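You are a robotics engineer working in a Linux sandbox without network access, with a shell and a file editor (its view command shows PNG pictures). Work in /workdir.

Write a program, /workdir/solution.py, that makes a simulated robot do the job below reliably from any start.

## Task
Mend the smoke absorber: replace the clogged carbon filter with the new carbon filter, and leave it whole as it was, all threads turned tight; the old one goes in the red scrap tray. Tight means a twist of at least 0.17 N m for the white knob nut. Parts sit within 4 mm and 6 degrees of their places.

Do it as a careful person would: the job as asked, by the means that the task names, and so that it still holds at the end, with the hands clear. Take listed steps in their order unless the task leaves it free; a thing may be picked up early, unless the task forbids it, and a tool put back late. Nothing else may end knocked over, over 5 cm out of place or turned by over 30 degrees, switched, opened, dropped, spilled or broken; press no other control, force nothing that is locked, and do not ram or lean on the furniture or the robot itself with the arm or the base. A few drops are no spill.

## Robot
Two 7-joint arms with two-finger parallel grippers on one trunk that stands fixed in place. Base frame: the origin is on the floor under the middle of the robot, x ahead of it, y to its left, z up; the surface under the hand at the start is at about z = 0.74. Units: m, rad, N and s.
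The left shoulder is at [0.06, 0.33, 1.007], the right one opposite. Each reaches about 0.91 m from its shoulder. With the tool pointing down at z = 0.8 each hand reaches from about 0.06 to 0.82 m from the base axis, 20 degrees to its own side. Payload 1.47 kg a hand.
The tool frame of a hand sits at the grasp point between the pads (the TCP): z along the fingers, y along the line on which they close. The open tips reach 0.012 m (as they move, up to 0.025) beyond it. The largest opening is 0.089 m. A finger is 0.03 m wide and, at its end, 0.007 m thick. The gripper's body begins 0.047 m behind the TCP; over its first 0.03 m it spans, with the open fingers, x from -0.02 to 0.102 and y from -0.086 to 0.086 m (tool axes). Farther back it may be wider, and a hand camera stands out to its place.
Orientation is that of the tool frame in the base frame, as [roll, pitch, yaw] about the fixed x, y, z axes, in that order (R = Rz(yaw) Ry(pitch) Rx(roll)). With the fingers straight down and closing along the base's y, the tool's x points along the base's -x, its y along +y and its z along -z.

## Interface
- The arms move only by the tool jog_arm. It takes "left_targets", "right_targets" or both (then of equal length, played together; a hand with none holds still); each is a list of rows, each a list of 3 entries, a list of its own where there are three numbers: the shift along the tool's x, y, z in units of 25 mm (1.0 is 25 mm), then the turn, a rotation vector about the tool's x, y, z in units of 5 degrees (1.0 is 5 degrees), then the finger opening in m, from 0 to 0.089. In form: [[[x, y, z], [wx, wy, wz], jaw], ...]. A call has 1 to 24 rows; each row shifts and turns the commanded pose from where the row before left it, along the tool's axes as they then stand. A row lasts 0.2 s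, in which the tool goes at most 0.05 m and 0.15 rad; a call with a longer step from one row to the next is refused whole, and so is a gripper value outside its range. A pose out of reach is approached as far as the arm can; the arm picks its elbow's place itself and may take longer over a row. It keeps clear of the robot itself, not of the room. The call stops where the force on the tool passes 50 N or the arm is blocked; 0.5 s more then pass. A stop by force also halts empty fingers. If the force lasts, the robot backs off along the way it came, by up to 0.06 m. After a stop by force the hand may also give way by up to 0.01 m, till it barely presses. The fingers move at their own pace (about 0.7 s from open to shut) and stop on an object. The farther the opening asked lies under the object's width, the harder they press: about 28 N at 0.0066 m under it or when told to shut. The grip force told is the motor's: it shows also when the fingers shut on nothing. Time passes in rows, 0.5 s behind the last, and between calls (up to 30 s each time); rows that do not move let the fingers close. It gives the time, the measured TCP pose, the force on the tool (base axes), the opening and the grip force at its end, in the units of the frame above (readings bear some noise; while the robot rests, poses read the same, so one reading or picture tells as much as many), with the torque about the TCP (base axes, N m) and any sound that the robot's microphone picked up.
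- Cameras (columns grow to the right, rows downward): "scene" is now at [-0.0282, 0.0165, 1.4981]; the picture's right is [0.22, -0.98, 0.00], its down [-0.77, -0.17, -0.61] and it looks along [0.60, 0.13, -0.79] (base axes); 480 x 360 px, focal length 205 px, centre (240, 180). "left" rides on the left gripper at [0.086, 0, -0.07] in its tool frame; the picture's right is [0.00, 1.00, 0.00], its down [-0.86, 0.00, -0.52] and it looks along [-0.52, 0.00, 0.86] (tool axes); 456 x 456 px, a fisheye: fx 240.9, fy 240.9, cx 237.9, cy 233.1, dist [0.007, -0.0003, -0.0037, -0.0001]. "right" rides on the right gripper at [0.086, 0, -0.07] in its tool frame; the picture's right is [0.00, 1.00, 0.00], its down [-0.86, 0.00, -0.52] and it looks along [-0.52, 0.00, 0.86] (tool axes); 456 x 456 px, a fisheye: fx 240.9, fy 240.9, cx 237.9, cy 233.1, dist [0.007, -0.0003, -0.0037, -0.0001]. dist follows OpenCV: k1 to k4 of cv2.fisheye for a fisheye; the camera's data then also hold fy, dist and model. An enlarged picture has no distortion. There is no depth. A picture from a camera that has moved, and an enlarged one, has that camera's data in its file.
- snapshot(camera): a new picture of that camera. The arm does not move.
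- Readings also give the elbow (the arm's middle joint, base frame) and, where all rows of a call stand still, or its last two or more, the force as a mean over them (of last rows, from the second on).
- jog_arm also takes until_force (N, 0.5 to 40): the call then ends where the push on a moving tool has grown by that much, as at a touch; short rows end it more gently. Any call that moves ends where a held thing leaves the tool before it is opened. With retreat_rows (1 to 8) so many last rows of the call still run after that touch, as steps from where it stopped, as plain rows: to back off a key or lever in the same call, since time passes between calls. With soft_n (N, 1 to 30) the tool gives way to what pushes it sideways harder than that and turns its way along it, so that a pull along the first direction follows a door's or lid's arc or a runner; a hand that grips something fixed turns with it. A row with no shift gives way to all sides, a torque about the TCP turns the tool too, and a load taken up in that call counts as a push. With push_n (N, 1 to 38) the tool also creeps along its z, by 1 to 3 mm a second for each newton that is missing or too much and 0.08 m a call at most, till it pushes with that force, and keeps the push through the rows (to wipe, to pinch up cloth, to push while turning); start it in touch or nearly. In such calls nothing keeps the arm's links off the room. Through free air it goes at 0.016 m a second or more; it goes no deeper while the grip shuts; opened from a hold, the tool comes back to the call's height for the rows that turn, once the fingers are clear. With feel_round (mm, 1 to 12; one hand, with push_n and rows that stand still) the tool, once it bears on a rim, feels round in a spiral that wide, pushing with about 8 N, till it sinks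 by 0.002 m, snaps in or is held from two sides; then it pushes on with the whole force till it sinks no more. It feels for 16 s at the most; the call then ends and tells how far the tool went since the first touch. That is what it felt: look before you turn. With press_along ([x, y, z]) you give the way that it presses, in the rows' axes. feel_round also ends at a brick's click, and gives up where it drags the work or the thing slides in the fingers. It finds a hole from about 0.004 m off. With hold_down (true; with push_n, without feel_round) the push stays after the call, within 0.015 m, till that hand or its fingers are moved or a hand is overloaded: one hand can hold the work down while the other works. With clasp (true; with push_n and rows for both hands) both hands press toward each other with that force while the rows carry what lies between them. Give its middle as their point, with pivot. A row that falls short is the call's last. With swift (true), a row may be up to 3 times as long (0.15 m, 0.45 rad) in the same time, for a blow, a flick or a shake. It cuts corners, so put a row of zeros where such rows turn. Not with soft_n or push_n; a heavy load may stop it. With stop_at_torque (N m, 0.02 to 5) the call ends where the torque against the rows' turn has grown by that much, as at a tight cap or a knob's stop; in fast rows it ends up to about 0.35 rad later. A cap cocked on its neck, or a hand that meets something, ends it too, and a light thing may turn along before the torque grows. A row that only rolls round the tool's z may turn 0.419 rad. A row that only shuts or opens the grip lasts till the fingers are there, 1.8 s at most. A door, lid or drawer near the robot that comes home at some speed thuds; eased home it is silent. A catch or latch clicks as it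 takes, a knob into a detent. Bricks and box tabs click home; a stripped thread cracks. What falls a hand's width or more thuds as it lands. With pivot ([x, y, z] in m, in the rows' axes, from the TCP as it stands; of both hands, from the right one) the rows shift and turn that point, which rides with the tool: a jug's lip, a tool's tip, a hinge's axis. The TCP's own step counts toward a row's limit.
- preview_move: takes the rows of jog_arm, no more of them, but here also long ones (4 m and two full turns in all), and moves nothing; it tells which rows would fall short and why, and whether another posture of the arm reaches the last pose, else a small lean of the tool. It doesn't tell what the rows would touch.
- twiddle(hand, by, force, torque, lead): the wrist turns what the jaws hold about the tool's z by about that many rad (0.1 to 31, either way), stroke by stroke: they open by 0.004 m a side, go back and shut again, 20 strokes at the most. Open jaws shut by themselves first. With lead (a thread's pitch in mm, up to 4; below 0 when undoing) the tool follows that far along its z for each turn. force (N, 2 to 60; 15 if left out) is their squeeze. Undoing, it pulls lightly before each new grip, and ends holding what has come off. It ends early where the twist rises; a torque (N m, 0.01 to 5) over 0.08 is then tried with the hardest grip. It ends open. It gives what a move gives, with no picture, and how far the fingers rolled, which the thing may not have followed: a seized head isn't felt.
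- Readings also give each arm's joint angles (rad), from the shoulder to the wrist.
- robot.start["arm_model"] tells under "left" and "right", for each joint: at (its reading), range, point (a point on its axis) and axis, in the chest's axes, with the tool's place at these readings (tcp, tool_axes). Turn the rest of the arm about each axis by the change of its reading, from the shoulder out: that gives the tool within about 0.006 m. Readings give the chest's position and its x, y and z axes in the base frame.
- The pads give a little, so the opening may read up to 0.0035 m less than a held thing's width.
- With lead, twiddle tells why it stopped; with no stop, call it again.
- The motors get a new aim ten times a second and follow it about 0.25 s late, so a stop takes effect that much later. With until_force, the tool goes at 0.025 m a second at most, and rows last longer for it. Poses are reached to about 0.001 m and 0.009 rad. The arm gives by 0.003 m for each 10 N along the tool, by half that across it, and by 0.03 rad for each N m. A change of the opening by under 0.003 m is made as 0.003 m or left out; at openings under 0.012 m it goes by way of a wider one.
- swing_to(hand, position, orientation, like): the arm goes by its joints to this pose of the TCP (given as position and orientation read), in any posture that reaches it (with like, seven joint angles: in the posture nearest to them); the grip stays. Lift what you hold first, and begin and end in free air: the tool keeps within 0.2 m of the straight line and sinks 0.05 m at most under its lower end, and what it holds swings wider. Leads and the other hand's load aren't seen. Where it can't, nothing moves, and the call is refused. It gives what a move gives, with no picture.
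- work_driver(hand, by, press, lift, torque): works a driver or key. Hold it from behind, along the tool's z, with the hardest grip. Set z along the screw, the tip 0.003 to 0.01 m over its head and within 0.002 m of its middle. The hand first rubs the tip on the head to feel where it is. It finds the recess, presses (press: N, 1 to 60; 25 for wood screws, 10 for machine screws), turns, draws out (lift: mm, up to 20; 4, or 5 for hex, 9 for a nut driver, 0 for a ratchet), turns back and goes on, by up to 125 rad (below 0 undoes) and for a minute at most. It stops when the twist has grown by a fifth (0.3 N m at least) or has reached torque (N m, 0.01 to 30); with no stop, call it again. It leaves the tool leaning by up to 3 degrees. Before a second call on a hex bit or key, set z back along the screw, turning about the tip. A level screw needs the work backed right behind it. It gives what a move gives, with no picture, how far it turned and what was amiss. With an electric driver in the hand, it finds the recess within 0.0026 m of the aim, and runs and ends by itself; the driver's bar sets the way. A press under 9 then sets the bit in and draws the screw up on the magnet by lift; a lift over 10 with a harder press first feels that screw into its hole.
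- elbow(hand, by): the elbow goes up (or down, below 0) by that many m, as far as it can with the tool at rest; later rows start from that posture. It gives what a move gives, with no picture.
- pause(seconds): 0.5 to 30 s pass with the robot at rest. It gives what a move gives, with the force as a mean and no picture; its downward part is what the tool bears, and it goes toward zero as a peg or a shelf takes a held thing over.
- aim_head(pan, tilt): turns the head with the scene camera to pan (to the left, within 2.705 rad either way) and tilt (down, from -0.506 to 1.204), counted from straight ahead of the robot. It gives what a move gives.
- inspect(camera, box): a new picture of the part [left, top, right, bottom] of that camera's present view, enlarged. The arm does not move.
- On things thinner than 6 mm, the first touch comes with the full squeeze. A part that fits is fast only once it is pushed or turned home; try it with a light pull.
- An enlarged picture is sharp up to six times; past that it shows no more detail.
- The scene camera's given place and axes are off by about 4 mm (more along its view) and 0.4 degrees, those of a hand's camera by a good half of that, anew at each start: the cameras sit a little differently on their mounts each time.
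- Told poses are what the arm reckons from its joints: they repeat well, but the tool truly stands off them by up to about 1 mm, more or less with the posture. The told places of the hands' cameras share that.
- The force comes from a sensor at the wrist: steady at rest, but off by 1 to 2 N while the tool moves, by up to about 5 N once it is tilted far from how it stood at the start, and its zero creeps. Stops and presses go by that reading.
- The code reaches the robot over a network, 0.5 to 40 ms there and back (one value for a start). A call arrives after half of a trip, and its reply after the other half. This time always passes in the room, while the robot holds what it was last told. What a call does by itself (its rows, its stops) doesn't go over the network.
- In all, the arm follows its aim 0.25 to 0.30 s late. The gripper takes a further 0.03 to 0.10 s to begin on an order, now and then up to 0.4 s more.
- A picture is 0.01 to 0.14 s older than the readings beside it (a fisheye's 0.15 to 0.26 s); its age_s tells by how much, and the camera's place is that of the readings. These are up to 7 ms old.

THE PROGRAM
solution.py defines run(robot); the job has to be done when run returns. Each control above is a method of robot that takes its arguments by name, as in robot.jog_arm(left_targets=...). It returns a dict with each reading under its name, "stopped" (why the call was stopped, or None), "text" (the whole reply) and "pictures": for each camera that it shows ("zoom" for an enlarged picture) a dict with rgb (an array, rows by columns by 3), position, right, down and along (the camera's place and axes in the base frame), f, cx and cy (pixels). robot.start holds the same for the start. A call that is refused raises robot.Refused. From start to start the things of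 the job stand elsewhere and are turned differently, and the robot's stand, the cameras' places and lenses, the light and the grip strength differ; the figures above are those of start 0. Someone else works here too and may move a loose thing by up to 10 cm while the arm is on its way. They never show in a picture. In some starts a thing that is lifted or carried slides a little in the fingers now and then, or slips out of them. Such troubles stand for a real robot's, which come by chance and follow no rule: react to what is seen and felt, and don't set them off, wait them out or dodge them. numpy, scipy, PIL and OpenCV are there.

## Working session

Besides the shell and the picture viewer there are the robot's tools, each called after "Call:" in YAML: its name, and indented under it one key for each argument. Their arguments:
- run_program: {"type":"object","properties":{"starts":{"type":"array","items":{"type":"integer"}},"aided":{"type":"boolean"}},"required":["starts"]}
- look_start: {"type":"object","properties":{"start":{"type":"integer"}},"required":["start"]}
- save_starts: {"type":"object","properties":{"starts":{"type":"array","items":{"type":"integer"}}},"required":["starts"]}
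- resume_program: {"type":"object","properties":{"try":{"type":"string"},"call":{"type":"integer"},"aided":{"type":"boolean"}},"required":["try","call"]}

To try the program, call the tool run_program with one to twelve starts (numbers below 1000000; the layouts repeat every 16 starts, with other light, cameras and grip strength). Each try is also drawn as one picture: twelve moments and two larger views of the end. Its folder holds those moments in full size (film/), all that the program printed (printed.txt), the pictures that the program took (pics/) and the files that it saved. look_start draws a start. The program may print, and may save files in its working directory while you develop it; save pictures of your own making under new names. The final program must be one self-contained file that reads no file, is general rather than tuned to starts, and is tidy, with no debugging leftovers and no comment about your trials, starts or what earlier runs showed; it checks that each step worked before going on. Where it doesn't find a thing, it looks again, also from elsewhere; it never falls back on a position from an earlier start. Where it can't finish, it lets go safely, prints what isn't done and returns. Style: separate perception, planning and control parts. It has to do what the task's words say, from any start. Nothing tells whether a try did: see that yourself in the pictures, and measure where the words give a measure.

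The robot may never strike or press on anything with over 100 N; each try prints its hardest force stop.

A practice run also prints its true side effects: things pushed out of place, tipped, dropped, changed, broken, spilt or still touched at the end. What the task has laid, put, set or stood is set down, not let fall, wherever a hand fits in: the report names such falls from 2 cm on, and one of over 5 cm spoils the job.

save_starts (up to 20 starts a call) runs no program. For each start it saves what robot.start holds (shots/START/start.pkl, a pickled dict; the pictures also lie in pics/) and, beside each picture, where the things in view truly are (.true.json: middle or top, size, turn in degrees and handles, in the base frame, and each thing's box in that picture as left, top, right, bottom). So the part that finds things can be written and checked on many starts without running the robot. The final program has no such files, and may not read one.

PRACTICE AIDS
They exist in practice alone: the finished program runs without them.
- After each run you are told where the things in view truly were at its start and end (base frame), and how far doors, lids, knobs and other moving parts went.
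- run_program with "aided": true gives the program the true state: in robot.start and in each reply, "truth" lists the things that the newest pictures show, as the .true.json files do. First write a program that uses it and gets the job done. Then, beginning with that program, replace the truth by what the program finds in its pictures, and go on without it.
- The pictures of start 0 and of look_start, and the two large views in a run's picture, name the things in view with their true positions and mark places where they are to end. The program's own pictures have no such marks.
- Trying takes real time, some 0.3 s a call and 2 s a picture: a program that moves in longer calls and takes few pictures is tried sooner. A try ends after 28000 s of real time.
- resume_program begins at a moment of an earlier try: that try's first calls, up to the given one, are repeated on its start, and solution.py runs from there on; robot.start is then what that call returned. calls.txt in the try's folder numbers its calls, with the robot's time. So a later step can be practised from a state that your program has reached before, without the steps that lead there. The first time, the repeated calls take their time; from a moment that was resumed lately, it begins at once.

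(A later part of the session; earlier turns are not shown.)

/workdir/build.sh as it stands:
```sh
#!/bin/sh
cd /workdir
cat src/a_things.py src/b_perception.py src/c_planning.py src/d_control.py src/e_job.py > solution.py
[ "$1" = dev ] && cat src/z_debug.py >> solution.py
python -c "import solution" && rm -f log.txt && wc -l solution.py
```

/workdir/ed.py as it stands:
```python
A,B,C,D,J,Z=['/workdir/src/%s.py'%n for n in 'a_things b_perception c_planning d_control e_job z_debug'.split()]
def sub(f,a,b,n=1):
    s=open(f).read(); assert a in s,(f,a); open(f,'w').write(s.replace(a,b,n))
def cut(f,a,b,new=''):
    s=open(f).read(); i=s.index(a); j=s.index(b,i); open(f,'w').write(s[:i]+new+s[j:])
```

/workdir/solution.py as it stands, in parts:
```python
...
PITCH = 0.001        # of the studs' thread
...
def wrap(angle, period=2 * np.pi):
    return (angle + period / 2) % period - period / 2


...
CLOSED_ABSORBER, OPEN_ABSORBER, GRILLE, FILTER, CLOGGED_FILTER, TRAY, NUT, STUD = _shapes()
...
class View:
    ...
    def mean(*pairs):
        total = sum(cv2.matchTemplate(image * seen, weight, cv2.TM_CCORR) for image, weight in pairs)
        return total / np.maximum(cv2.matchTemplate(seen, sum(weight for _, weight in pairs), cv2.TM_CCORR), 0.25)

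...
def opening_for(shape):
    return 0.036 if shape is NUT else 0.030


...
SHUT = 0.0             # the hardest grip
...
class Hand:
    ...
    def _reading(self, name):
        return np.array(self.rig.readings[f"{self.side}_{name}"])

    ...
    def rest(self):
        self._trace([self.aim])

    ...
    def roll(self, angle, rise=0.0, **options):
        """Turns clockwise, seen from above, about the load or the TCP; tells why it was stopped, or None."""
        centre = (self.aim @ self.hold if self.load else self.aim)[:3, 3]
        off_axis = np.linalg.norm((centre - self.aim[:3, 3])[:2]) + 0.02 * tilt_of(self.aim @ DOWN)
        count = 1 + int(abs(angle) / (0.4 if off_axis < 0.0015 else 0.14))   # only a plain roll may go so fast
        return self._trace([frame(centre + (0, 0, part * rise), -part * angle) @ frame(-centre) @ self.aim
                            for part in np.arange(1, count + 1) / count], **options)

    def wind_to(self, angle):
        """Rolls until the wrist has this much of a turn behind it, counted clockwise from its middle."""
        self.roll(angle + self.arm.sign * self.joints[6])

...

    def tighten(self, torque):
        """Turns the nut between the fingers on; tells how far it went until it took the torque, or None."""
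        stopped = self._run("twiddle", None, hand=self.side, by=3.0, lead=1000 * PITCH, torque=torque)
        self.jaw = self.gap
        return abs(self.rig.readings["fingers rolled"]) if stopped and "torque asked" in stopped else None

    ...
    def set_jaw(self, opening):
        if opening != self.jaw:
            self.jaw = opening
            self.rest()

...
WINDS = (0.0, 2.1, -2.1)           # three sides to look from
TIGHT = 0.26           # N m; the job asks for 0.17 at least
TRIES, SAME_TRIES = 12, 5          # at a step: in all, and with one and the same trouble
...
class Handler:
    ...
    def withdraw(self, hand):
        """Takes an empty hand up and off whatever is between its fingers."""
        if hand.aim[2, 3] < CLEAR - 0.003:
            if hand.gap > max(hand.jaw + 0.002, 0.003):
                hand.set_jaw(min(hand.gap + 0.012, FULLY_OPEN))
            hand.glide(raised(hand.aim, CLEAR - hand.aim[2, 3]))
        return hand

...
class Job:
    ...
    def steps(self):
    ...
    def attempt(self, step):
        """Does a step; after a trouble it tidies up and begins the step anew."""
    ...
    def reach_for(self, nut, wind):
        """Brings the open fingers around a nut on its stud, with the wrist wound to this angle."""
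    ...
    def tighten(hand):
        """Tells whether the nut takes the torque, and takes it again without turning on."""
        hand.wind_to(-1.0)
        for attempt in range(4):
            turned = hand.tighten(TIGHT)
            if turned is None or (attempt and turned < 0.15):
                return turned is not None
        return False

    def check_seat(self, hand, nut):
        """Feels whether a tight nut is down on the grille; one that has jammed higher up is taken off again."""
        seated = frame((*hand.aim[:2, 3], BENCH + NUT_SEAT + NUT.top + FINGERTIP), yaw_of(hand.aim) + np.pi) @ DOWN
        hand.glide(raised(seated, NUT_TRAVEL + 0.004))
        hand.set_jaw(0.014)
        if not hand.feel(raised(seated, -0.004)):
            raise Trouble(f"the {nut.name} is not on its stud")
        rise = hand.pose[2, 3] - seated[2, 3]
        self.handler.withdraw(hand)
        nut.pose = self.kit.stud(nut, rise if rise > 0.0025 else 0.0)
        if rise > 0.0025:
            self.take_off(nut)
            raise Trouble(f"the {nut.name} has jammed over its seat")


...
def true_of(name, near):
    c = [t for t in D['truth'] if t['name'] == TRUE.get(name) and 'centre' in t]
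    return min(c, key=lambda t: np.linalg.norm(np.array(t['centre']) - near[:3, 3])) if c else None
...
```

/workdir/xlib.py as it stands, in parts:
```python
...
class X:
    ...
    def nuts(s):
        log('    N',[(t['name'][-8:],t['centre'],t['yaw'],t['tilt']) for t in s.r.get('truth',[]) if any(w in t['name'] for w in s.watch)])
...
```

Call:
run_program:
  starts: [56,57,58]
  aided: true

```text
start 56: the program ran to its end; ended at 985 s after 669 calls; force stops 0; side effects: none; picture: runs/022_start56/film.png
truly, at the start (base frame, m): smoke absorber middle [0.702, -0.13, 0.783], turned -68.0 degrees; new carbon filter middle [0.58, 0.228, 0.754], turned -83.0 degrees; absorber grille middle [0.702, -0.13, 0.822], turned -68.0 degrees; white knob nut middle [0.675, -0.06, 0.822], turned -68.0 degrees; white knob nut middle [0.73, -0.2, 0.822], turned -68.0 degrees; clogged carbon filter middle [0.702, -0.13, 0.792], turned -68.0 degrees; red scrap tray top [0.781, 0.124, 0.744], turned -150.0 degrees; servo motor middle [0.623, -0.385, 0.75], turned -78.0 degrees
truly, at the end (base frame, m): smoke absorber middle [0.622, -0.069, 0.783], turned -69.0 degrees; new carbon filter middle [0.623, -0.07, 0.792], turned -69.0 degrees; absorber grille middle [0.622, -0.069, 0.822], turned -68.0 degrees; white knob nut middle [0.595, 0.001, 0.822], turned -147.0 degrees; white knob nut middle [0.649, -0.139, 0.822], turned 101.0 degrees; clogged carbon filter middle [0.782, 0.124, 0.758], turned -60.0 degrees; red scrap tray top [0.781, 0.124, 0.744], turned -150.0 degrees; servo motor middle [0.623, -0.385, 0.75], turned -78.0 degrees; pulse tester middle [0.74, -0.385, 0.75], turned -10.0 degrees; scrap tray middle [0.781, 0.124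, 0.754], turned -150.0 degrees; brown kit box inner wall middle [0.69, -0.473, 0.741], turned to 0.0 degrees (shut 90.0, open 0.0); brown kit box wall top middle [0.69, -0.5, 0.741], turned to -0.0 degrees (shut 90.0, open 0.0); leaflet middle [1.043, -0.053, 0.873], turned -86.0 degrees; brown kit box front wall middle [0.69, -0.528, 0.741], turned to -0.0 degrees (shut 90.0, open 0.0); brown kit box right front ear middle [0.584, -0.526, 0.741], turned to -0.0 degrees (shut 90.0, open 0.0); brown kit box left front ear middle [0.795, -0.526, 0.741], turned to -0.0 degrees (shut 90.0, open 0.0)
truly, parts that move: brown kit box inner wall turns from 90 (shut) to 0 (open) degrees: 0 at the start, 0 to 0 on the way, 0 at the end; brown kit box right front ear turns from 90 (shut) to 0 (open) degrees: -0 at the start, -0 to -0 on the way, -0 at the end; brown kit box wall top turns from 90 (shut) to 0 (open) degrees: -0 at the start, -0 to -0 on the way, -0 at the end; brown kit box front wall turns from 90 (shut) to 0 (open) degrees: -0 at the start, -0 to -0 on the way, -0 at the end; brown kit box left front ear turns from 90 (shut) to 0 (open) degrees: -0 at the start, -0 to -0 on the way, -0 at the end; brown kit box right side turns from 90 (shut) to 0 (open) degrees: 0 at the start, 0 to 0 on the way, 0 at the end
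after, on first nut -0.01/0 0.03/0 0.08/0 0.04/-1 0.12/-1 0.09/-2 0.10/-2 0.11/-4 0.08/-5 0.13/-7 0.13/-8 0.11/-9 0.09/-9
after, on second nut 0.07/0 0.06/0 0.06/0 0.04/-1 0.15/-1 0.12/-1 0.09/-2 -0.01/-2 0.04/-2 0.07/-3 -0.04/-3 0.01/-3 -0.02/-3

start 57: the program ran to its end; ended at 1015 s after 672 calls; force stops 0; side effects: none; picture: runs/022_start57/film.png
truly, at the start (base frame, m): smoke absorber middle [0.682, 0.062, 0.783], turned -5.0 degrees; new carbon filter middle [0.486, -0.11, 0.754], turned 170.0 degrees; absorber grille middle [0.682, 0.062, 0.822], turned -5.0 degrees; white knob nut middle [0.607, 0.068, 0.822], turned -5.0 degrees; white knob nut middle [0.756, 0.055, 0.822], turned -5.0 degrees; clogged carbon filter middle [0.682, 0.062, 0.792], turned -5.0 degrees; red scrap tray top [0.4, 0.085, 0.744], turned 0.0 degrees; scrap tray middle [0.4, 0.085, 0.754], turned 0.0 degrees; leaflet middle [0.625, 0.364, 0.873], turned 1.0 degrees
truly, at the end (base frame, m): smoke absorber middle [0.611, 0.093, 0.783], turned -5.0 degrees; new carbon filter middle [0.61, 0.092, 0.792], turned 175.0 degrees; absorber grille middle [0.611, 0.093, 0.822], turned -4.0 degrees; white knob nut middle [0.536, 0.099, 0.822], turned -82.0 degrees; white knob nut middle [0.685, 0.087, 0.822], turned -87.0 degrees; clogged carbon filter middle [0.4, 0.085, 0.758], turned 0.0 degrees; red scrap tray top [0.4, 0.085, 0.744], turned 0.0 degrees; leaflet middle [0.625, 0.364, 0.873], turned 1.0 degrees; scrap tray middle [0.4, 0.085, 0.754], turned 0.0 degrees; pulse tester middle [0.985, 0.04, 0.75], turned 80.0 degrees; servo motor middle [0.984, -0.077, 0.75], turned 12.0 degrees; brown kit box inner wall middle [1.073, -0.01, 0.741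], turned to 0.0 degrees (shut 90.0, open 0.0); brown kit box wall top middle [1.1, -0.01, 0.741], turned to -0.0 degrees (shut 90.0, open 0.0)
truly, parts that move: brown kit box inner wall turns from 90 (shut) to 0 (open) degrees: 0 at the start, 0 to 0 on the way, 0 at the end; brown kit box wall top turns from 90 (shut) to 0 (open) degrees: -0 at the start, -0 to -0 on the way, -0 at the end; brown kit box left front ear turns from 90 (shut) to 0 (open) degrees: -0 at the start, -0 to -0 on the way, -0 at the end; brown kit box front wall turns from 90 (shut) to 0 (open) degrees: -0 at the start, -0 to -0 on the way, -0 at the end
after, on first nut -0.01/0 0.01/0 -0.01/0 0.01/0 -0.02/0 0.04/0 0.04/0 0.08/0 0.09/-1 0.10/-2 0.15/-4 0.13/-5 0.16/-5
after, on second nut -0.00/0 0.09/0 0.08/-1 0.12/-1 0.06/-1 0.03/-1 0.02/-2 0.08/-2 0.00/-2 -0.04/-2 -0.05/-2 -0.03/-2 0.01/-2

start 58: the program ran to its end; ended at 960 s after 652 calls; force stops 0; side effects: none; picture: runs/022_start58/film.png
truly, at the start (base frame, m): smoke absorber middle [0.679, -0.048, 0.783], turned -19.0 degrees; new carbon filter middle [0.674, 0.138, 0.754], turned 4.0 degrees; absorber grille middle [0.679, -0.048, 0.822], turned -19.0 degrees; white knob nut middle [0.608, -0.024, 0.822], turned -19.0 degrees; white knob nut middle [0.75, -0.072, 0.822], turned -19.0 degrees; clogged carbon filter middle [0.679, -0.048, 0.792], turned -19.0 degrees; red scrap tray top [0.372, -0.07, 0.744], turned 87.0 degrees; scrap tray middle [0.372, -0.07, 0.754], turned 87.0 degrees; leaflet middle [0.595, 0.349, 0.873], turned 6.0 degrees
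truly, at the end (base frame, m): smoke absorber middle [0.62, -0.068, 0.783], turned -20.0 degrees; new carbon filter middle [0.62, -0.068, 0.792], turned -20.0 degrees; absorber grille middle [0.621, -0.067, 0.822], turned -20.0 degrees; white knob nut middle [0.55, -0.043, 0.822], turned -98.0 degrees; white knob nut middle [0.691, -0.093, 0.822], turned -118.0 degrees; clogged carbon filter middle [0.372, -0.07, 0.758], turned -3.0 degrees; red scrap tray top [0.372, -0.07, 0.744], turned 87.0 degrees; servo motor middle [0.984, -0.077, 0.75], turned 12.0 degrees; scrap tray middle [0.372, -0.07, 0.754], turned 87.0 degrees; pulse tester middle [0.985, 0.04, 0.75], turned 80.0 degrees; leaflet middle [0.595, 0.349, 0.873], turned 6.0 degrees; brown kit box inner wall middle [1.073, -0.01, 0.741], turned to 0.0 degrees (shut 90.0, open 0.0); brown kit box wall top middle [1.1, -0.01, 0.741], turned to -0.0 degrees (shut 90.0, open 0.0)
truly, parts that move: brown kit box inner wall turns from 90 (shut) to 0 (open) degrees: 0 at the start, 0 to 0 on the way, 0 at the end; brown kit box wall top turns from 90 (shut) to 0 (open) degrees: -0 at the start, -0 to -0 on the way, -0 at the end; brown kit box right front ear turns from 90 (shut) to 0 (open) degrees: -0 at the start, -0 to -0 on the way, -0 at the end; brown kit box front wall turns from 90 (shut) to 0 (open) degrees: -0 at the start, -0 to -0 on the way, -0 at the end
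after, on first nut -0.00/0 0.03/0 0.02/0 0.01/0 0.02/0 0.01/-1 0.02/-1 0.00/-1 0.11/-1 0.08/-2 0.07/-4 -0.01/-5 0.13/-7
after, on second nut -0.02/0 0.09/0 0.08/0 0.08/-1 0.10/-1 0.13/-1 0.09/-2 0.09/-2 0.10/-3 0.11/-3 0.07/-4 0.09/-4 0.06/-4
```

```bash
cd /workdir && cat > src/x_tq.py <<'E'

def _probe(job, nut, torques):
    hand, _ = job.reach_for(nut, -1.0)
    def yaw():
        t = true_of(nut.name, nut.pose); a = true_of('smoke absorber', nut.pose); return wrap(t['yaw'] - a['yaw'], 360) if t and a else np.nan
    def tq(): return hand._reading('ft_torque')[2]
    out = [f'{yaw():.0f}']
    hand.set_jaw(SHUT); hand.roll(-0.9); out.append(f'{tq():.2f}/{yaw():.0f}')
    for k in range(16):
        hand.roll(0.4 if k < 1 else 0.08); out.append(f'{tq():.2f}/{yaw():.0f}')
    print(nut.name, 'steps', ' '.join(out))
    hand.roll(-1.6); hand.set_jaw(opening_for(NUT)); hand.wind_to(-1.0); out = [f'{yaw():.0f}']
    for t in torques:
        stopped = hand._run("twiddle", None, hand=hand.side, by=3.0, lead=1.0, torque=t); r = hand.rig.readings; hand.jaw = hand.gap
        hand.rest()
        out.append(f"{t}:{yaw():.0f}(r{r['fingers rolled']:.2f},s{r['strokes']}{'' if stopped and 'torque asked' in stopped else ' ' + str(stopped)}{' ' + str(r['sound']) if r.get('sound') else ''})")
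    print(nut.name, 'twiddle', ' '.join(out))
    hand.set_jaw(opening_for(NUT)); job.handler.withdraw(hand)
def _run(robot):
    job = Job(robot); steps = job.steps()
    for _, s in steps[:2]: job.attempt(s)
    _probe(job, job.kit.nuts[0], (0.09, 0.13, 0.17, 0.17, 0.21, 0.26, 0.26, 0.26, 0.3, 0.35, 0.4, 0.5, 0.6, 0.8, 1.0))
    _probe(job, job.kit.nuts[1], (0.26, 0.26, 0.26, 0.35, 0.35, 0.5, 0.5, 0.7, 0.7, 1.5))
E
./build.sh dev && cat src/x_tq.py >> solution.py
```

```text
2080 solution.py
```

Call:
run_program:
  starts: [56,57]
  aided: true

```text
start 56: the program ran to its end; ended at 597 s after 169 calls; force stops 0; side effects: none; picture: runs/023_start56/film.png
truly, at the start (base frame, m): smoke absorber middle [0.702, -0.13, 0.783], turned -68.0 degrees; new carbon filter middle [0.58, 0.228, 0.754], turned -83.0 degrees; absorber grille middle [0.702, -0.13, 0.822], turned -68.0 degrees; white knob nut middle [0.675, -0.06, 0.822], turned -68.0 degrees; white knob nut middle [0.73, -0.2, 0.822], turned -68.0 degrees; clogged carbon filter middle [0.702, -0.13, 0.792], turned -68.0 degrees; red scrap tray top [0.781, 0.124, 0.744], turned -150.0 degrees; servo motor middle [0.623, -0.385, 0.75], turned -78.0 degrees
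truly, at the end (base frame, m): smoke absorber middle [0.62, -0.071, 0.783], turned -70.0 degrees; new carbon filter middle [0.58, 0.228, 0.754], turned -83.0 degrees; absorber grille middle [0.62, -0.071, 0.822], turned -70.0 degrees; white knob nut middle [0.595, 0.0, 0.822], turned -112.0 degrees; white knob nut middle [0.645, -0.142, 0.822], turned -113.0 degrees; clogged carbon filter middle [0.62, -0.071, 0.792], turned -70.0 degrees; red scrap tray top [0.781, 0.124, 0.744], turned -150.0 degrees; servo motor middle [0.623, -0.385, 0.75], turned -78.0 degrees; pulse tester middle [0.74, -0.385, 0.75], turned -10.0 degrees; scrap tray middle [0.781, 0.124, 0.754], turned -150.0 degrees; brown kit box inner wall middle [0.69, -0.473, 0.741], turned to 0.0 degrees (shut 90.0, open 0.0); brown kit box wall top middle [0.69, -0.5, 0.741], turned to -0.0 degrees (shut 90.0, open 0.0); leaflet middle [1.043, -0.053, 0.873], turned -86.0 degrees; brown kit box front wall middle [0.69, -0.528, 0.741], turned to -0.0 degrees (shut 90.0, open 0.0); brown kit box right front ear middle [0.584, -0.526, 0.741], turned to -0.0 degrees (shut 90.0, open 0.0); brown kit box left front ear middle [0.795, -0.526, 0.741], turned to -0.0 degrees (shut 90.0, open 0.0)
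truly, parts that move: brown kit box inner wall turns from 90 (shut) to 0 (open) degrees: 0 at the start, 0 to 0 on the way, 0 at the end; brown kit box right front ear turns from 90 (shut) to 0 (open) degrees: -0 at the start, -0 to -0 on the way, -0 at the end; brown kit box wall top turns from 90 (shut) to 0 (open) degrees: -0 at the start, -0 to -0 on the way, -0 at the end; brown kit box front wall turns from 90 (shut) to 0 (open) degrees: -0 at the start, -0 to -0 on the way, -0 at the end; brown kit box left front ear turns from 90 (shut) to 0 (open) degrees: -0 at the start, -0 to -0 on the way, -0 at the end
first nut steps 0 0.01/51 0.01/28 0.03/24 0.03/19 0.04/15 0.05/10 0.05/5 0.09/1 0.06/-4 0.13/-8 0.20/-12 0.20/-17 0.22/-22 0.31/-26 0.25/-26 0.19/-26 0.16/-26
first nut twiddle 65 0.09:-19(r1.08,s3) 0.13:-19(r0.00,s2) 0.17:-19(r0.02,s2) 0.17:-20(r0.00,s2) 0.21:-21(r0.02,s2) 0.26:-24(r0.02,s2) 0.26:-27(r0.02,s2) 0.26:-32(r0.02,s2) 0.3:-33(r0.02,s2) 0.35:-36(r2.62,s5) 0.4:-37(r3.00,s3 None) 0.5:-39(r3.00,s2 None) 0.6:-41(r2.30,s4 it turns too hard, or the strokes slip, at about 0.49 N m) 0.8:-42(r3.00,s3 None) 1.0:-42(r3.00,s3 None)
second nut steps 0 -0.03/52 -0.01/29 0.01/24 0.01/20 0.01/15 0.01/10 0.04/6 0.06/1 0.05/-3 0.09/-8 0.12/-12 0.14/-14 0.13/-17 0.22/-19 0.25/-23 0.27/-26 0.31/-29
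second nut twiddle 60 0.26:-29(r1.43,s3) 0.26:-31(r0.02,s2) 0.26:-33(r0.02,s2) 0.35:-35(r3.00,s3 None) 0.35:-35(r0.17,s2) 0.5:-37(r3.00,s2 None) 0.5:-39(r3.00,s3 None) 0.7:-40(r2.44,s4 it turns too hard, or the strokes slip, at about 0.43 N m) 0.7:-42(r3.00,s3 None) 1.5:-43(r3.00,s2 None)

start 57: the program ran to its end; ended at 619 s after 152 calls; force stops 0; side effects: none; picture: runs/023_start57/film.png
truly, at the start (base frame, m): smoke absorber middle [0.682, 0.062, 0.783], turned -5.0 degrees; new carbon filter middle [0.486, -0.11, 0.754], turned 170.0 degrees; absorber grille middle [0.682, 0.062, 0.822], turned -5.0 degrees; white knob nut middle [0.607, 0.068, 0.822], turned -5.0 degrees; white knob nut middle [0.756, 0.055, 0.822], turned -5.0 degrees; clogged carbon filter middle [0.682, 0.062, 0.792], turned -5.0 degrees; red scrap tray top [0.4, 0.085, 0.744], turned 0.0 degrees; scrap tray middle [0.4, 0.085, 0.754], turned 0.0 degrees; leaflet middle [0.625, 0.364, 0.873], turned 1.0 degrees
truly, at the end (base frame, m): smoke absorber middle [0.611, 0.092, 0.783], turned -6.0 degrees; new carbon filter middle [0.486, -0.11, 0.754], turned 170.0 degrees; absorber grille middle [0.611, 0.092, 0.822], turned -6.0 degrees; white knob nut middle [0.536, 0.1, 0.822], turned -50.0 degrees; white knob nut middle [0.685, 0.084, 0.822], turned -50.0 degrees; clogged carbon filter middle [0.611, 0.092, 0.792], turned -6.0 degrees; red scrap tray top [0.4, 0.085, 0.744], turned 0.0 degrees; leaflet middle [0.625, 0.364, 0.873], turned 1.0 degrees; scrap tray middle [0.4, 0.085, 0.754], turned 0.0 degrees; pulse tester middle [0.985, 0.04, 0.75], turned 80.0 degrees; servo motor middle [0.984, -0.077, 0.75], turned 12.0 degrees; brown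 kit box inner wall middle [1.073, -0.01, 0.741], turned to 0.0 degrees (shut 90.0, open 0.0); brown kit box wall top middle [1.1, -0.01, 0.741], turned to -0.0 degrees (shut 90.0, open 0.0)
truly, parts that move: brown kit box inner wall turns from 90 (shut) to 0 (open) degrees: 0 at the start, 0 to 0 on the way, 0 at the end; brown kit box wall top turns from 90 (shut) to 0 (open) degrees: -0 at the start, -0 to -0 on the way, -0 at the end
first nut steps 0 0.02/52 0.03/29 0.01/24 0.01/19 0.01/15 0.04/10 0.04/6 0.08/1 0.07/-3 0.11/-8 0.18/-12 0.15/-17 0.28/-21 0.36/-26 0.32/-28 0.12/-29 0.16/-29
first nut twiddle 61 0.09:-20(r1.08,s3) 0.13:-20(r0.00,s2) 0.17:-20(r0.02,s2) 0.17:-21(r0.02,s2) 0.21:-25(r0.00,s2) 0.26:-30(r0.02,s2) 0.26:-33(r0.02,s2) 0.26:-35(r0.00,s2) 0.3:-36(r3.00,s3 None) 0.35:-38(r1.97,s5) 0.4:-40(r3.00,s3 None) 0.5:-41(r3.00,s4 None) 0.6:-42(r3.00,s3 None) 0.8:-43(r3.00,s2 None) 1.0:-44(r3.00,s3 None)
second nut steps 0 0.00/52 0.02/29 -0.03/25 0.02/20 0.03/15 0.02/11 0.03/6 0.05/2 0.05/-3 0.10/-7 0.09/-12 0.18/-16 0.16/-20 0.32/-25 0.31/-30 0.39/-34 0.33/-36
second nut twiddle 45 0.26:-34(r1.43,s3) 0.26:-36(r2.30,s5) 0.26:-36(r0.02,s2) 0.35:-36(r0.02,s2) 0.35:-39(r1.80,s6) 0.5:-40(r3.00,s2 None) 0.5:-41(r3.00,s3 None) 0.7:-42(r3.00,s3 None) 0.7:-44(r3.00,s3 None) 1.5:-44(r3.00,s3 None)
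```

```bash
cd /workdir && cat > src/x_tq.py <<'E'

def _probe(job, nut):
    hand, _ = job.reach_for(nut, 0.0)
    def yaw():
        t = true_of(nut.name, nut.pose); a = true_of('smoke absorber', nut.pose); return t['yaw'] - a['yaw'] if t and a else np.nan
    def tq(): return hand._reading('ft_torque')[2]
    y0 = yaw(); pts = []
    hand.set_jaw(SHUT); hand.roll(-1.3)
    for k in range(18):
        hand.roll(0.3 if k < 1 else 0.07); pts.append((wrap(yaw() - y0, 360), tq()))
    pts = np.array(pts); use = (pts[:, 1] > 0.08) & (np.r_[0, -np.diff(pts[:, 0])] >= 3)
    print(nut.name, 'end twist about %.2f' % np.mean(pts[use, 1] + 0.0095 * pts[use, 0]), ' '.join(f'{t:.2f}/{y:.0f}' for y, t in pts[5:]))
    hand.set_jaw(opening_for(NUT)); job.handler.withdraw(hand)
def _run(robot):
    job = Job(robot); steps = job.steps()
    for _, s in steps[:10]: job.attempt(s)
    for nut in job.kit.nuts: _probe(job, nut)
E
./build.sh dev && cat src/x_tq.py >> solution.py
```

```text
2080 solution.py
```

Call:
run_program:
  starts: [55,56,59,60]
  aided: true

```text
start 55: the program ran to its end; ended at 720 s after 449 calls; force stops 0; side effects: none; picture: runs/024_start55/film.png
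truly, at the start (base frame, m): smoke absorber middle [0.669, 0.074, 0.783], turned 26.0 degrees; new carbon filter middle [0.407, -0.11, 0.754], turned 10.0 degrees; absorber grille middle [0.669, 0.074, 0.822], turned 26.0 degrees; white knob nut middle [0.601, 0.042, 0.822], turned 26.0 degrees; white knob nut middle [0.736, 0.107, 0.822], turned 26.0 degrees; clogged carbon filter middle [0.669, 0.074, 0.792], turned 26.0 degrees; red scrap tray top [0.4, 0.085, 0.744], turned 0.0 degrees; scrap tray middle [0.4, 0.085, 0.754], turned 0.0 degrees; leaflet middle [0.564, 0.347, 0.873], turned -2.0 degrees
truly, at the end (base frame, m): smoke absorber middle [0.628, 0.086, 0.783], turned 26.0 degrees; new carbon filter middle [0.627, 0.086, 0.792], turned 26.0 degrees; absorber grille middle [0.629, 0.086, 0.822], turned 26.0 degrees; white knob nut middle [0.561, 0.053, 0.822], turned -62.0 degrees; white knob nut middle [0.696, 0.118, 0.822], turned -62.0 degrees; clogged carbon filter middle [0.4, 0.085, 0.758], turned 0.0 degrees; red scrap tray top [0.4, 0.085, 0.744], turned 0.0 degrees; leaflet middle [0.564, 0.347, 0.873], turned -2.0 degrees; pulse tester middle [0.985, 0.04, 0.75], turned 80.0 degrees; scrap tray middle [0.4, 0.085, 0.754], turned 0.0 degrees; servo motor middle [0.984, -0.077, 0.75], turned 12.0 degrees; brown kit box inner wall middle [1.073, -0.01, 0.741], turned to 0.0 degrees (shut 90.0, open 0.0)
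truly, parts that move: brown kit box inner wall turns from 90 (shut) to 0 (open) degrees: 0 at the start, 0 to 0 on the way, 0 at the end; brown kit box wall top turns from 90 (shut) to 0 (open) degrees: -0 at the start, -0 to -0 on the way, -0 at the end; brown kit box left front ear turns from 90 (shut) to 0 (open) degrees: -0 at the start, -0 to -0 on the way, -0 at the end; brown kit box front wall turns from 90 (shut) to 0 (open) degrees: -0 at the start, -0 to -0 on the way, -0 at the end; brown kit box right front ear turns from 90 (shut) to 0 (open) degrees: -0 at the start, -0 to -0 on the way, -0 at the end
first nut end twist about 0.21 0.01/37 0.00/33 0.04/29 0.04/25 0.07/21 0.08/17 0.09/13 0.11/9 0.21/6 0.17/2 0.20/-2 0.20/-3 0.18/-3
second nut end twist about 0.27 0.05/27 0.06/23 0.09/19 0.09/15 0.17/12 0.22/7 0.13/4 0.31/0 0.34/-4 0.35/-7 0.42/-9 0.35/-10 0.16/-10

start 56: the program ran to its end; ended at 747 s after 463 calls; force stops 0; side effects: none; picture: runs/024_start56/film.png
truly, at the start (base frame, m): smoke absorber middle [0.702, -0.13, 0.783], turned -68.0 degrees; new carbon filter middle [0.58, 0.228, 0.754], turned -83.0 degrees; absorber grille middle [0.702, -0.13, 0.822], turned -68.0 degrees; white knob nut middle [0.675, -0.06, 0.822], turned -68.0 degrees; white knob nut middle [0.73, -0.2, 0.822], turned -68.0 degrees; clogged carbon filter middle [0.702, -0.13, 0.792], turned -68.0 degrees; red scrap tray top [0.781, 0.124, 0.744], turned -150.0 degrees; servo motor middle [0.623, -0.385, 0.75], turned -78.0 degrees
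truly, at the end (base frame, m): smoke absorber middle [0.622, -0.069, 0.783], turned -69.0 degrees; new carbon filter middle [0.622, -0.069, 0.792], turned -68.0 degrees; absorber grille middle [0.622, -0.069, 0.822], turned -68.0 degrees; white knob nut middle [0.594, 0.001, 0.822], turned -144.0 degrees; white knob nut middle [0.649, -0.139, 0.822], turned 104.0 degrees; clogged carbon filter middle [0.782, 0.125, 0.758], turned -61.0 degrees; red scrap tray top [0.781, 0.124, 0.744], turned -150.0 degrees; servo motor middle [0.623, -0.385, 0.75], turned -78.0 degrees; pulse tester middle [0.74, -0.385, 0.75], turned -10.0 degrees; scrap tray middle [0.781, 0.124, 0.754], turned -150.0 degrees; brown kit box inner wall middle [0.69, -0.473, 0.741], turned to 0.0 degrees (shut 90.0, open 0.0); brown kit box wall top middle [0.69, -0.5, 0.741], turned to -0.0 degrees (shut 90.0, open 0.0); leaflet middle [1.043, -0.053, 0.873], turned -86.0 degrees; brown kit box front wall middle [0.69, -0.528, 0.741], turned to -0.0 degrees (shut 90.0, open 0.0); brown kit box right front ear middle [0.584, -0.526, 0.741], turned to -0.0 degrees (shut 90.0, open 0.0); brown kit box left front ear middle [0.795, -0.526, 0.741], turned to -0.0 degrees (shut 90.0, open 0.0)
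truly, parts that move: brown kit box inner wall turns from 90 (shut) to 0 (open) degrees: 0 at the start, 0 to 0 on the way, 0 at the end; brown kit box right front ear turns from 90 (shut) to 0 (open) degrees: -0 at the start, -0 to -0 on the way, -0 at the end; brown kit box wall top turns from 90 (shut) to 0 (open) degrees: -0 at the start, -0 to -0 on the way, -0 at the end; brown kit box front wall turns from 90 (shut) to 0 (open) degrees: -0 at the start, -0 to -0 on the way, -0 at the end; brown kit box left front ear turns from 90 (shut) to 0 (open) degrees: -0 at the start, -0 to -0 on the way, -0 at the end; brown kit box right side turns from 90 (shut) to 0 (open) degrees: 0 at the start, 0 to 0 on the way, 0 at the end
first nut end twist about 0.28 0.02/38 0.05/34 0.03/30 0.05/26 0.09/22 0.12/18 0.17/13 0.14/10 0.15/6 0.22/2 0.35/-2 0.38/-6 0.42/-9
second nut end twist about 0.26 0.00/38 0.01/34 0.02/30 0.04/26 0.05/22 0.09/18 0.12/14 0.08/10 0.20/6 0.25/2 0.25/-1 0.23/-2 0.09/-2

start 59: the program ran to its end; ended at 737 s after 436 calls; force stops 0; side effects: none; picture: runs/024_start59/film.png
truly, at the start (base frame, m): smoke absorber middle [0.681, 0.117, 0.783], turned -31.0 degrees; new carbon filter middle [0.431, -0.092, 0.754], turned -15.0 degrees; absorber grille middle [0.681, 0.117, 0.822], turned -31.0 degrees; white knob nut middle [0.617, 0.155, 0.822], turned -31.0 degrees; white knob nut middle [0.745, 0.078, 0.822], turned -31.0 degrees; clogged carbon filter middle [0.681, 0.117, 0.792], turned -31.0 degrees; red scrap tray top [0.4, 0.085, 0.744], turned 0.0 degrees; leaflet middle [0.523, 0.34, 0.873], turned 0.0 degrees; scrap tray middle [0.4, 0.085, 0.754], turned 0.0 degrees
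truly, at the end (base frame, m): smoke absorber middle [0.621, 0.117, 0.783], turned -32.0 degrees; new carbon filter middle [0.62, 0.117, 0.792], turned -32.0 degrees; absorber grille middle [0.622, 0.117, 0.822], turned -32.0 degrees; white knob nut middle [0.557, 0.156, 0.822], turned -104.0 degrees; white knob nut middle [0.685, 0.077, 0.822], turned -101.0 degrees; clogged carbon filter middle [0.401, 0.085, 0.758], turned 0.0 degrees; red scrap tray top [0.4, 0.085, 0.744], turned 0.0 degrees; leaflet middle [0.523, 0.34, 0.873], turned 0.0 degrees; scrap tray middle [0.4, 0.085, 0.754], turned 0.0 degrees; pulse tester middle [0.985, 0.04, 0.75], turned 80.0 degrees; servo motor middle [0.984, -0.077, 0.75], turned 12.0 degrees; brown kit box inner wall middle [1.073, -0.01, 0.741], turned to 0.0 degrees (shut 90.0, open 0.0); brown kit box wall top middle [1.1, -0.01, 0.741], turned to -0.0 degrees (shut 90.0, open 0.0)
truly, parts that move: brown kit box inner wall turns from 90 (shut) to 0 (open) degrees: 0 at the start, 0 to 0 on the way, 0 at the end; brown kit box wall top turns from 90 (shut) to 0 (open) degrees: -0 at the start, -0 to -0 on the way, -0 at the end; brown kit box left front ear turns from 90 (shut) to 0 (open) degrees: -0 at the start, -0 to -0 on the way, -0 at the end; brown kit box front wall turns from 90 (shut) to 0 (open) degrees: -0 at the start, -0 to -0 on the way, -0 at the end
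first nut end twist about 0.31 0.04/37 0.06/33 0.08/29 0.06/25 0.07/21 0.12/17 0.22/14 0.25/10 0.18/9 0.20/9 0.26/7 0.24/4 0.30/1
second nut end twist about 0.30 0.05/31 0.06/27 0.08/23 0.10/19 0.12/15 0.19/11 0.17/8 0.29/4 0.31/1 0.36/-4 0.38/-6 0.42/-9 0.35/-11

start 60: the program ran to its end; ended at 866 s after 515 calls; force stops 0; side effects: none; picture: runs/024_start60/film.png
truly, at the start (base frame, m): smoke absorber middle [0.633, 0.123, 0.783], turned 4.0 degrees; new carbon filter middle [0.621, -0.118, 0.754], turned -77.0 degrees; absorber grille middle [0.633, 0.123, 0.822], turned 4.0 degrees; white knob nut middle [0.558, 0.118, 0.822], turned 4.0 degrees; white knob nut middle [0.708, 0.128, 0.822], turned 4.0 degrees; clogged carbon filter middle [0.633, 0.123, 0.792], turned 4.0 degrees; red scrap tray top [0.4, 0.085, 0.744], turned 0.0 degrees; leaflet middle [0.672, 0.327, 0.873], turned 4.0 degrees; scrap tray middle [0.4, 0.085, 0.754], turned 0.0 degrees
truly, at the end (base frame, m): smoke absorber middle [0.603, 0.093, 0.783], turned 5.0 degrees; new carbon filter middle [0.602, 0.093, 0.792], turned 5.0 degrees; absorber grille middle [0.603, 0.093, 0.822], turned 5.0 degrees; white knob nut middle [0.528, 0.087, 0.822], turned -49.0 degrees; white knob nut middle [0.678, 0.099, 0.822], turned -74.0 degrees; clogged carbon filter middle [0.401, 0.085, 0.758], turned 0.0 degrees; red scrap tray top [0.4, 0.085, 0.744], turned 0.0 degrees; leaflet middle [0.672, 0.327, 0.873], turned 4.0 degrees; scrap tray middle [0.4, 0.085, 0.754], turned 0.0 degrees; pulse tester middle [0.985, 0.04, 0.75], turned 80.0 degrees; servo motor middle [0.984, -0.077, 0.75], turned 12.0 degrees; brown kit box inner wall middle [1.073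, -0.01, 0.741], turned to 0.0 degrees (shut 90.0, open 0.0)
truly, parts that move: brown kit box inner wall turns from 90 (shut) to 0 (open) degrees: 0 at the start, 0 to 0 on the way, 0 at the end; brown kit box left front ear turns from 90 (shut) to 0 (open) degrees: -0 at the start, -0 to -0 on the way, -0 at the end; brown kit box wall top turns from 90 (shut) to 0 (open) degrees: -0 at the start, -0 to -0 on the way, -0 at the end; brown kit box front wall turns from 90 (shut) to 0 (open) degrees: -0 at the start, -0 to -0 on the way, -0 at the end
first nut end twist about 0.25 0.04/31 0.03/27 0.05/23 0.09/19 0.12/15 0.13/11 0.13/7 0.16/3 0.27/0 0.32/-4 0.29/-8 0.45/-11 0.40/-14
second nut end twist about 0.27 0.00/38 0.01/34 0.03/30 0.05/26 0.07/22 0.12/18 0.11/14 0.13/10 0.26/6 0.20/3 0.31/-1 0.30/-4 0.35/-7
```

```bash
cd /workdir && grep -h twidd runs/023_start*/log.txt | sed -e 's/.*gap[0-9.]* *//' -e 's/fingers rolled: [-0-9.]*//' -e 's/strokes: [0-9]*//' | sort | uniq -c | cut -c1-220; python - <<'E'
from ed import *
sub(D,'''    def tighten(self, torque):
        """Turns the nut between the fingers on; tells how far it went until it took the torque, or None."""
        stopped = self._run("twiddle", None, hand=self.side, by=3.0, lead=1000 * PITCH, torque=torque)''','''    def tighten(self, torque, angle):
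        """Turns the nut between the fingers on; tells how far it went until it took the torque, or None."""
        stopped = self._run("twiddle", None, hand=self.side, by=angle, lead=1000 * PITCH, torque=torque)''')
cut(J,'''        """Tells whether the nut takes the torque, and takes''','    def check_seat','''        """Tells whether the nut takes the torque, and takes it again without turning on. It then gets a last nip."""
        hand.wind_to(-1.0)
        for attempt in range(4):
            turned = hand.tighten(TIGHT, 3.0)
            if turned is None:
                break
            if attempt and turned < 0.15:
                for _ in range(2):
                    hand.tighten(NIP, 1.0)
                return True
        return False

''')
sub(J,"TIGHT = 0.26           # N m; the job asks for 0.17 at least","TIGHT, NIP = 0.24, 0.34            # N m; the job asks for 0.17 at least, and the sensor is noisy")
E
./build.sh dev && cat src/x_tq.py >> solution.py
```

```text
     20 ['', '']
      1 it turns too hard, or the strokes slip, at about 0.43 N m ['', '', 'stopped: it turns too hard, or the strokes slip, at about 0.43 N m']
      1 it turns too hard, or the strokes slip, at about 0.49 N m ['', '', 'stopped: it turns too hard, or the strokes slip, at about 0.49 N m']
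     28 the twist at the wrist rose to the torque asked for ['', '', 'stopped: the twist at the wrist rose to the torque asked for']
2084 solution.py
```

Call:
run_program:
  starts: [55,60,61,62]
  aided: true

```text
start 55: the program ran to its end; ended at 777 s after 455 calls; force stops 0; side effects: none; picture: runs/025_start55/film.png
truly, at the start (base frame, m): smoke absorber middle [0.669, 0.074, 0.783], turned 26.0 degrees; new carbon filter middle [0.407, -0.11, 0.754], turned 10.0 degrees; absorber grille middle [0.669, 0.074, 0.822], turned 26.0 degrees; white knob nut middle [0.601, 0.042, 0.822], turned 26.0 degrees; white knob nut middle [0.736, 0.107, 0.822], turned 26.0 degrees; clogged carbon filter middle [0.669, 0.074, 0.792], turned 26.0 degrees; red scrap tray top [0.4, 0.085, 0.744], turned 0.0 degrees; scrap tray middle [0.4, 0.085, 0.754], turned 0.0 degrees; leaflet middle [0.564, 0.347, 0.873], turned -2.0 degrees
truly, at the end (base frame, m): smoke absorber middle [0.627, 0.085, 0.783], turned 25.0 degrees; new carbon filter middle [0.627, 0.085, 0.792], turned 25.0 degrees; absorber grille middle [0.628, 0.086, 0.822], turned 25.0 degrees; white knob nut middle [0.559, 0.053, 0.822], turned -74.0 degrees; white knob nut middle [0.695, 0.117, 0.822], turned -63.0 degrees; clogged carbon filter middle [0.401, 0.086, 0.758], turned 0.0 degrees; red scrap tray top [0.4, 0.085, 0.744], turned 0.0 degrees; leaflet middle [0.564, 0.347, 0.873], turned -2.0 degrees; scrap tray middle [0.4, 0.085, 0.754], turned 0.0 degrees; pulse tester middle [0.985, 0.04, 0.75], turned 80.0 degrees; servo motor middle [0.984, -0.077, 0.75], turned 12.0 degrees; brown kit box inner wall middle [1.073, -0.01, 0.741], turned to 0.0 degrees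 (shut 90.0, open 0.0)
truly, parts that move: brown kit box inner wall turns from 90 (shut) to 0 (open) degrees: 0 at the start, 0 to 0 on the way, 0 at the end; brown kit box wall top turns from 90 (shut) to 0 (open) degrees: -0 at the start, -0 to -0 on the way, -0 at the end; brown kit box left front ear turns from 90 (shut) to 0 (open) degrees: -0 at the start, -0 to -0 on the way, -0 at the end; brown kit box front wall turns from 90 (shut) to 0 (open) degrees: -0 at the start, -0 to -0 on the way, -0 at the end; brown kit box right front ear turns from 90 (shut) to 0 (open) degrees: -0 at the start, -0 to -0 on the way, -0 at the end
first nut end twist about 0.33 0.01/34 0.07/29 0.07/26 0.16/22 0.16/18 0.14/14 0.32/10 0.23/6 0.31/3 0.36/1 0.34/-2 0.35/-4 0.30/-4
second nut end twist about 0.36 0.06/34 0.06/30 0.13/27 0.14/22 0.19/19 0.19/15 0.27/11 0.24/8 0.32/5 0.37/2 0.37/0 0.38/-2 0.34/-2

start 60: the program ran to its end; ended at 797 s after 459 calls; force stops 0; side effects: none; picture: runs/025_start60/film.png
truly, at the start (base frame, m): smoke absorber middle [0.633, 0.123, 0.783], turned 4.0 degrees; new carbon filter middle [0.621, -0.118, 0.754], turned -77.0 degrees; absorber grille middle [0.633, 0.123, 0.822], turned 4.0 degrees; white knob nut middle [0.558, 0.118, 0.822], turned 4.0 degrees; white knob nut middle [0.708, 0.128, 0.822], turned 4.0 degrees; clogged carbon filter middle [0.633, 0.123, 0.792], turned 4.0 degrees; red scrap tray top [0.4, 0.085, 0.744], turned 0.0 degrees; leaflet middle [0.672, 0.327, 0.873], turned 4.0 degrees; scrap tray middle [0.4, 0.085, 0.754], turned 0.0 degrees
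truly, at the end (base frame, m): smoke absorber middle [0.602, 0.095, 0.783], turned 4.0 degrees; new carbon filter middle [0.601, 0.096, 0.792], turned 4.0 degrees; absorber grille middle [0.601, 0.095, 0.822], turned 4.0 degrees; white knob nut middle [0.527, 0.09, 0.822], turned -78.0 degrees; white knob nut middle [0.676, 0.1, 0.822], turned -64.0 degrees; clogged carbon filter middle [0.401, 0.085, 0.758], turned 0.0 degrees; red scrap tray top [0.4, 0.085, 0.744], turned 0.0 degrees; leaflet middle [0.672, 0.327, 0.873], turned 4.0 degrees; scrap tray middle [0.4, 0.085, 0.754], turned 0.0 degrees; pulse tester middle [0.985, 0.04, 0.75], turned 80.0 degrees; servo motor middle [0.984, -0.077, 0.75], turned 12.0 degrees; brown kit box inner wall middle [1.073, -0.01, 0.741], turned to 0.0 degrees (shut 90.0, open 0.0)
truly, parts that move: brown kit box inner wall turns from 90 (shut) to 0 (open) degrees: 0 at the start, 0 to 0 on the way, 0 at the end; brown kit box wall top turns from 90 (shut) to 0 (open) degrees: -0 at the start, -0 to -0 on the way, -0 at the end; brown kit box left front ear turns from 90 (shut) to 0 (open) degrees: -0 at the start, -0 to -0 on the way, -0 at the end; brown kit box front wall turns from 90 (shut) to 0 (open) degrees: -0 at the start, -0 to -0 on the way, -0 at the end
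first nut end twist about 0.36 0.04/37 0.05/33 0.05/29 0.11/25 0.17/21 0.17/18 0.20/14 0.27/11 0.27/8 0.36/5 0.41/2 0.32/-1 0.47/-3
second nut end twist about 0.37 0.06/32 0.03/28 0.09/24 0.15/20 0.13/16 0.26/12 0.31/8 0.31/5 0.35/3 0.44/0 0.46/-3 0.17/-4 0.21/-4

start 61: the program ran to its end; ended at 858 s after 500 calls; force stops 0; side effects: none; picture: runs/025_start61/film.png
truly, at the start (base frame, m): smoke absorber middle [0.692, 0.005, 0.783], turned -23.0 degrees; new carbon filter middle [0.452, -0.103, 0.754], turned 121.0 degrees; absorber grille middle [0.692, 0.005, 0.822], turned -23.0 degrees; white knob nut middle [0.622, 0.034, 0.822], turned -23.0 degrees; white knob nut middle [0.761, -0.024, 0.822], turned -23.0 degrees; clogged carbon filter middle [0.692, 0.005, 0.792], turned -23.0 degrees; red scrap tray top [0.4, 0.085, 0.744], turned 0.0 degrees; scrap tray middle [0.4, 0.085, 0.754], turned 0.0 degrees; leaflet middle [0.607, 0.339, 0.873], turned 8.0 degrees
truly, at the end (base frame, m): smoke absorber middle [0.62, -0.024, 0.783], turned -39.0 degrees; new carbon filter middle [0.619, -0.024, 0.792], turned 141.0 degrees; absorber grille middle [0.62, -0.024, 0.822], turned -39.0 degrees; white knob nut middle [0.561, 0.024, 0.822], turned -63.0 degrees; white knob nut middle [0.678, -0.071, 0.822], turned -118.0 degrees; clogged carbon filter middle [0.401, 0.085, 0.758], turned 0.0 degrees; red scrap tray top [0.4, 0.085, 0.744], turned 0.0 degrees; servo motor middle [0.984, -0.077, 0.75], turned 12.0 degrees; scrap tray middle [0.4, 0.085, 0.754], turned 0.0 degrees; pulse tester middle [0.985, 0.04, 0.75], turned 80.0 degrees; leaflet middle [0.607, 0.339, 0.873], turned 8.0 degrees; brown kit box inner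 wall middle [1.073, -0.01, 0.741], turned to 0.0 degrees (shut 90.0, open 0.0); brown kit box wall top middle [1.1, -0.01, 0.741], turned to -0.0 degrees (shut 90.0, open 0.0)
truly, parts that move: brown kit box inner wall turns from 90 (shut) to 0 (open) degrees: 0 at the start, 0 to 0 on the way, 0 at the end; brown kit box wall top turns from 90 (shut) to 0 (open) degrees: -0 at the start, -0 to -0 on the way, -0 at the end; brown kit box right front ear turns from 90 (shut) to 0 (open) degrees: -0 at the start, -0 to -0 on the way, -0 at the end; brown kit box front wall turns from 90 (shut) to 0 (open) degrees: -0 at the start, -0 to -0 on the way, -0 at the end; brown kit box left front ear turns from 90 (shut) to 0 (open) degrees: -0 at the start, -0 to -0 on the way, -0 at the end
first nut end twist about 0.36 0.18/20 0.15/16 0.24/13 0.26/10 0.32/7 0.38/4 0.40/1 0.30/-2 0.36/-2 0.30/-2 0.19/-3 0.08/-3 0.14/-3
second nut end twist about 0.35 0.06/37 0.06/33 0.09/29 0.11/25 0.15/21 0.13/18 0.22/14 0.25/10 0.24/7 0.39/5 0.39/1 0.47/-1 0.40/-4

start 62: the program ran to its end; ended at 792 s after 459 calls; force stops 0; side effects: none; picture: runs/025_start62/film.png
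truly, at the start (base frame, m): smoke absorber middle [0.694, 0.04, 0.783], turned 32.0 degrees; new carbon filter middle [0.43, -0.125, 0.754], turned 173.0 degrees; absorber grille middle [0.694, 0.04, 0.822], turned 32.0 degrees; white knob nut middle [0.758, 0.079, 0.822], turned 32.0 degrees; clogged carbon filter middle [0.694, 0.04, 0.792], turned 32.0 degrees; red scrap tray top [0.451, 0.072, 0.744], turned 2.0 degrees; scrap tray middle [0.451, 0.072, 0.754], turned 2.0 degrees; leaflet middle [0.618, 0.334, 0.873], turned -9.0 degrees
truly, at the end (base frame, m): smoke absorber middle [0.664, 0.05, 0.783], turned 62.0 degrees; new carbon filter middle [0.665, 0.051, 0.792], turned -117.0 degrees; absorber grille middle [0.664, 0.05, 0.822], turned 63.0 degrees; white knob nut middle [0.63, -0.016, 0.822], turned 104.0 degrees; white knob nut middle [0.699, 0.117, 0.822], turned -20.0 degrees; clogged carbon filter middle [0.452, 0.071, 0.758], turned 93.0 degrees; red scrap tray top [0.451, 0.072, 0.744], turned 2.0 degrees; leaflet middle [0.618, 0.334, 0.873], turned -9.0 degrees; scrap tray middle [0.451, 0.072, 0.754], turned 2.0 degrees; pulse tester middle [0.985, 0.04, 0.75], turned 80.0 degrees; servo motor middle [0.984, -0.077, 0.75], turned 12.0 degrees; brown kit box inner wall middle [1.073, -0.01, 0.741], turned to 0.0 degrees (shut 90.0, open 0.0); brown kit box wall top middle [1.1, -0.01, 0.741], turned to -0.0 degrees (shut 90.0, open 0.0); brown kit box left front ear middle [1.126, 0.095, 0.741], turned to -0.0 degrees (shut 90.0, open 0.0)
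truly, parts that move: brown kit box inner wall turns from 90 (shut) to 0 (open) degrees: 0 at the start, 0 to 0 on the way, 0 at the end; brown kit box wall top turns from 90 (shut) to 0 (open) degrees: -0 at the start, -0 to -0 on the way, -0 at the end; brown kit box left front ear turns from 90 (shut) to 0 (open) degrees: -0 at the start, -0 to -0 on the way, -0 at the end; brown kit box front wall turns from 90 (shut) to 0 (open) degrees: -0 at the start, -0 to -0 on the way, -0 at the end; brown kit box right front ear turns from 90 (shut) to 0 (open) degrees: -0 at the start, -0 to -0 on the way, -0 at the end
first nut end twist about 0.38 0.06/35 0.11/31 0.09/27 0.13/23 0.16/20 0.23/16 0.27/13 0.29/10 0.30/7 0.32/4 0.42/1 0.37/0 0.34/0
second nut end twist about 0.40 0.19/24 0.24/20 0.21/16 0.26/12 0.34/9 0.34/7 0.38/4 0.42/1 0.36/0 0.28/0 0.26/0 0.24/0 0.21/0
```

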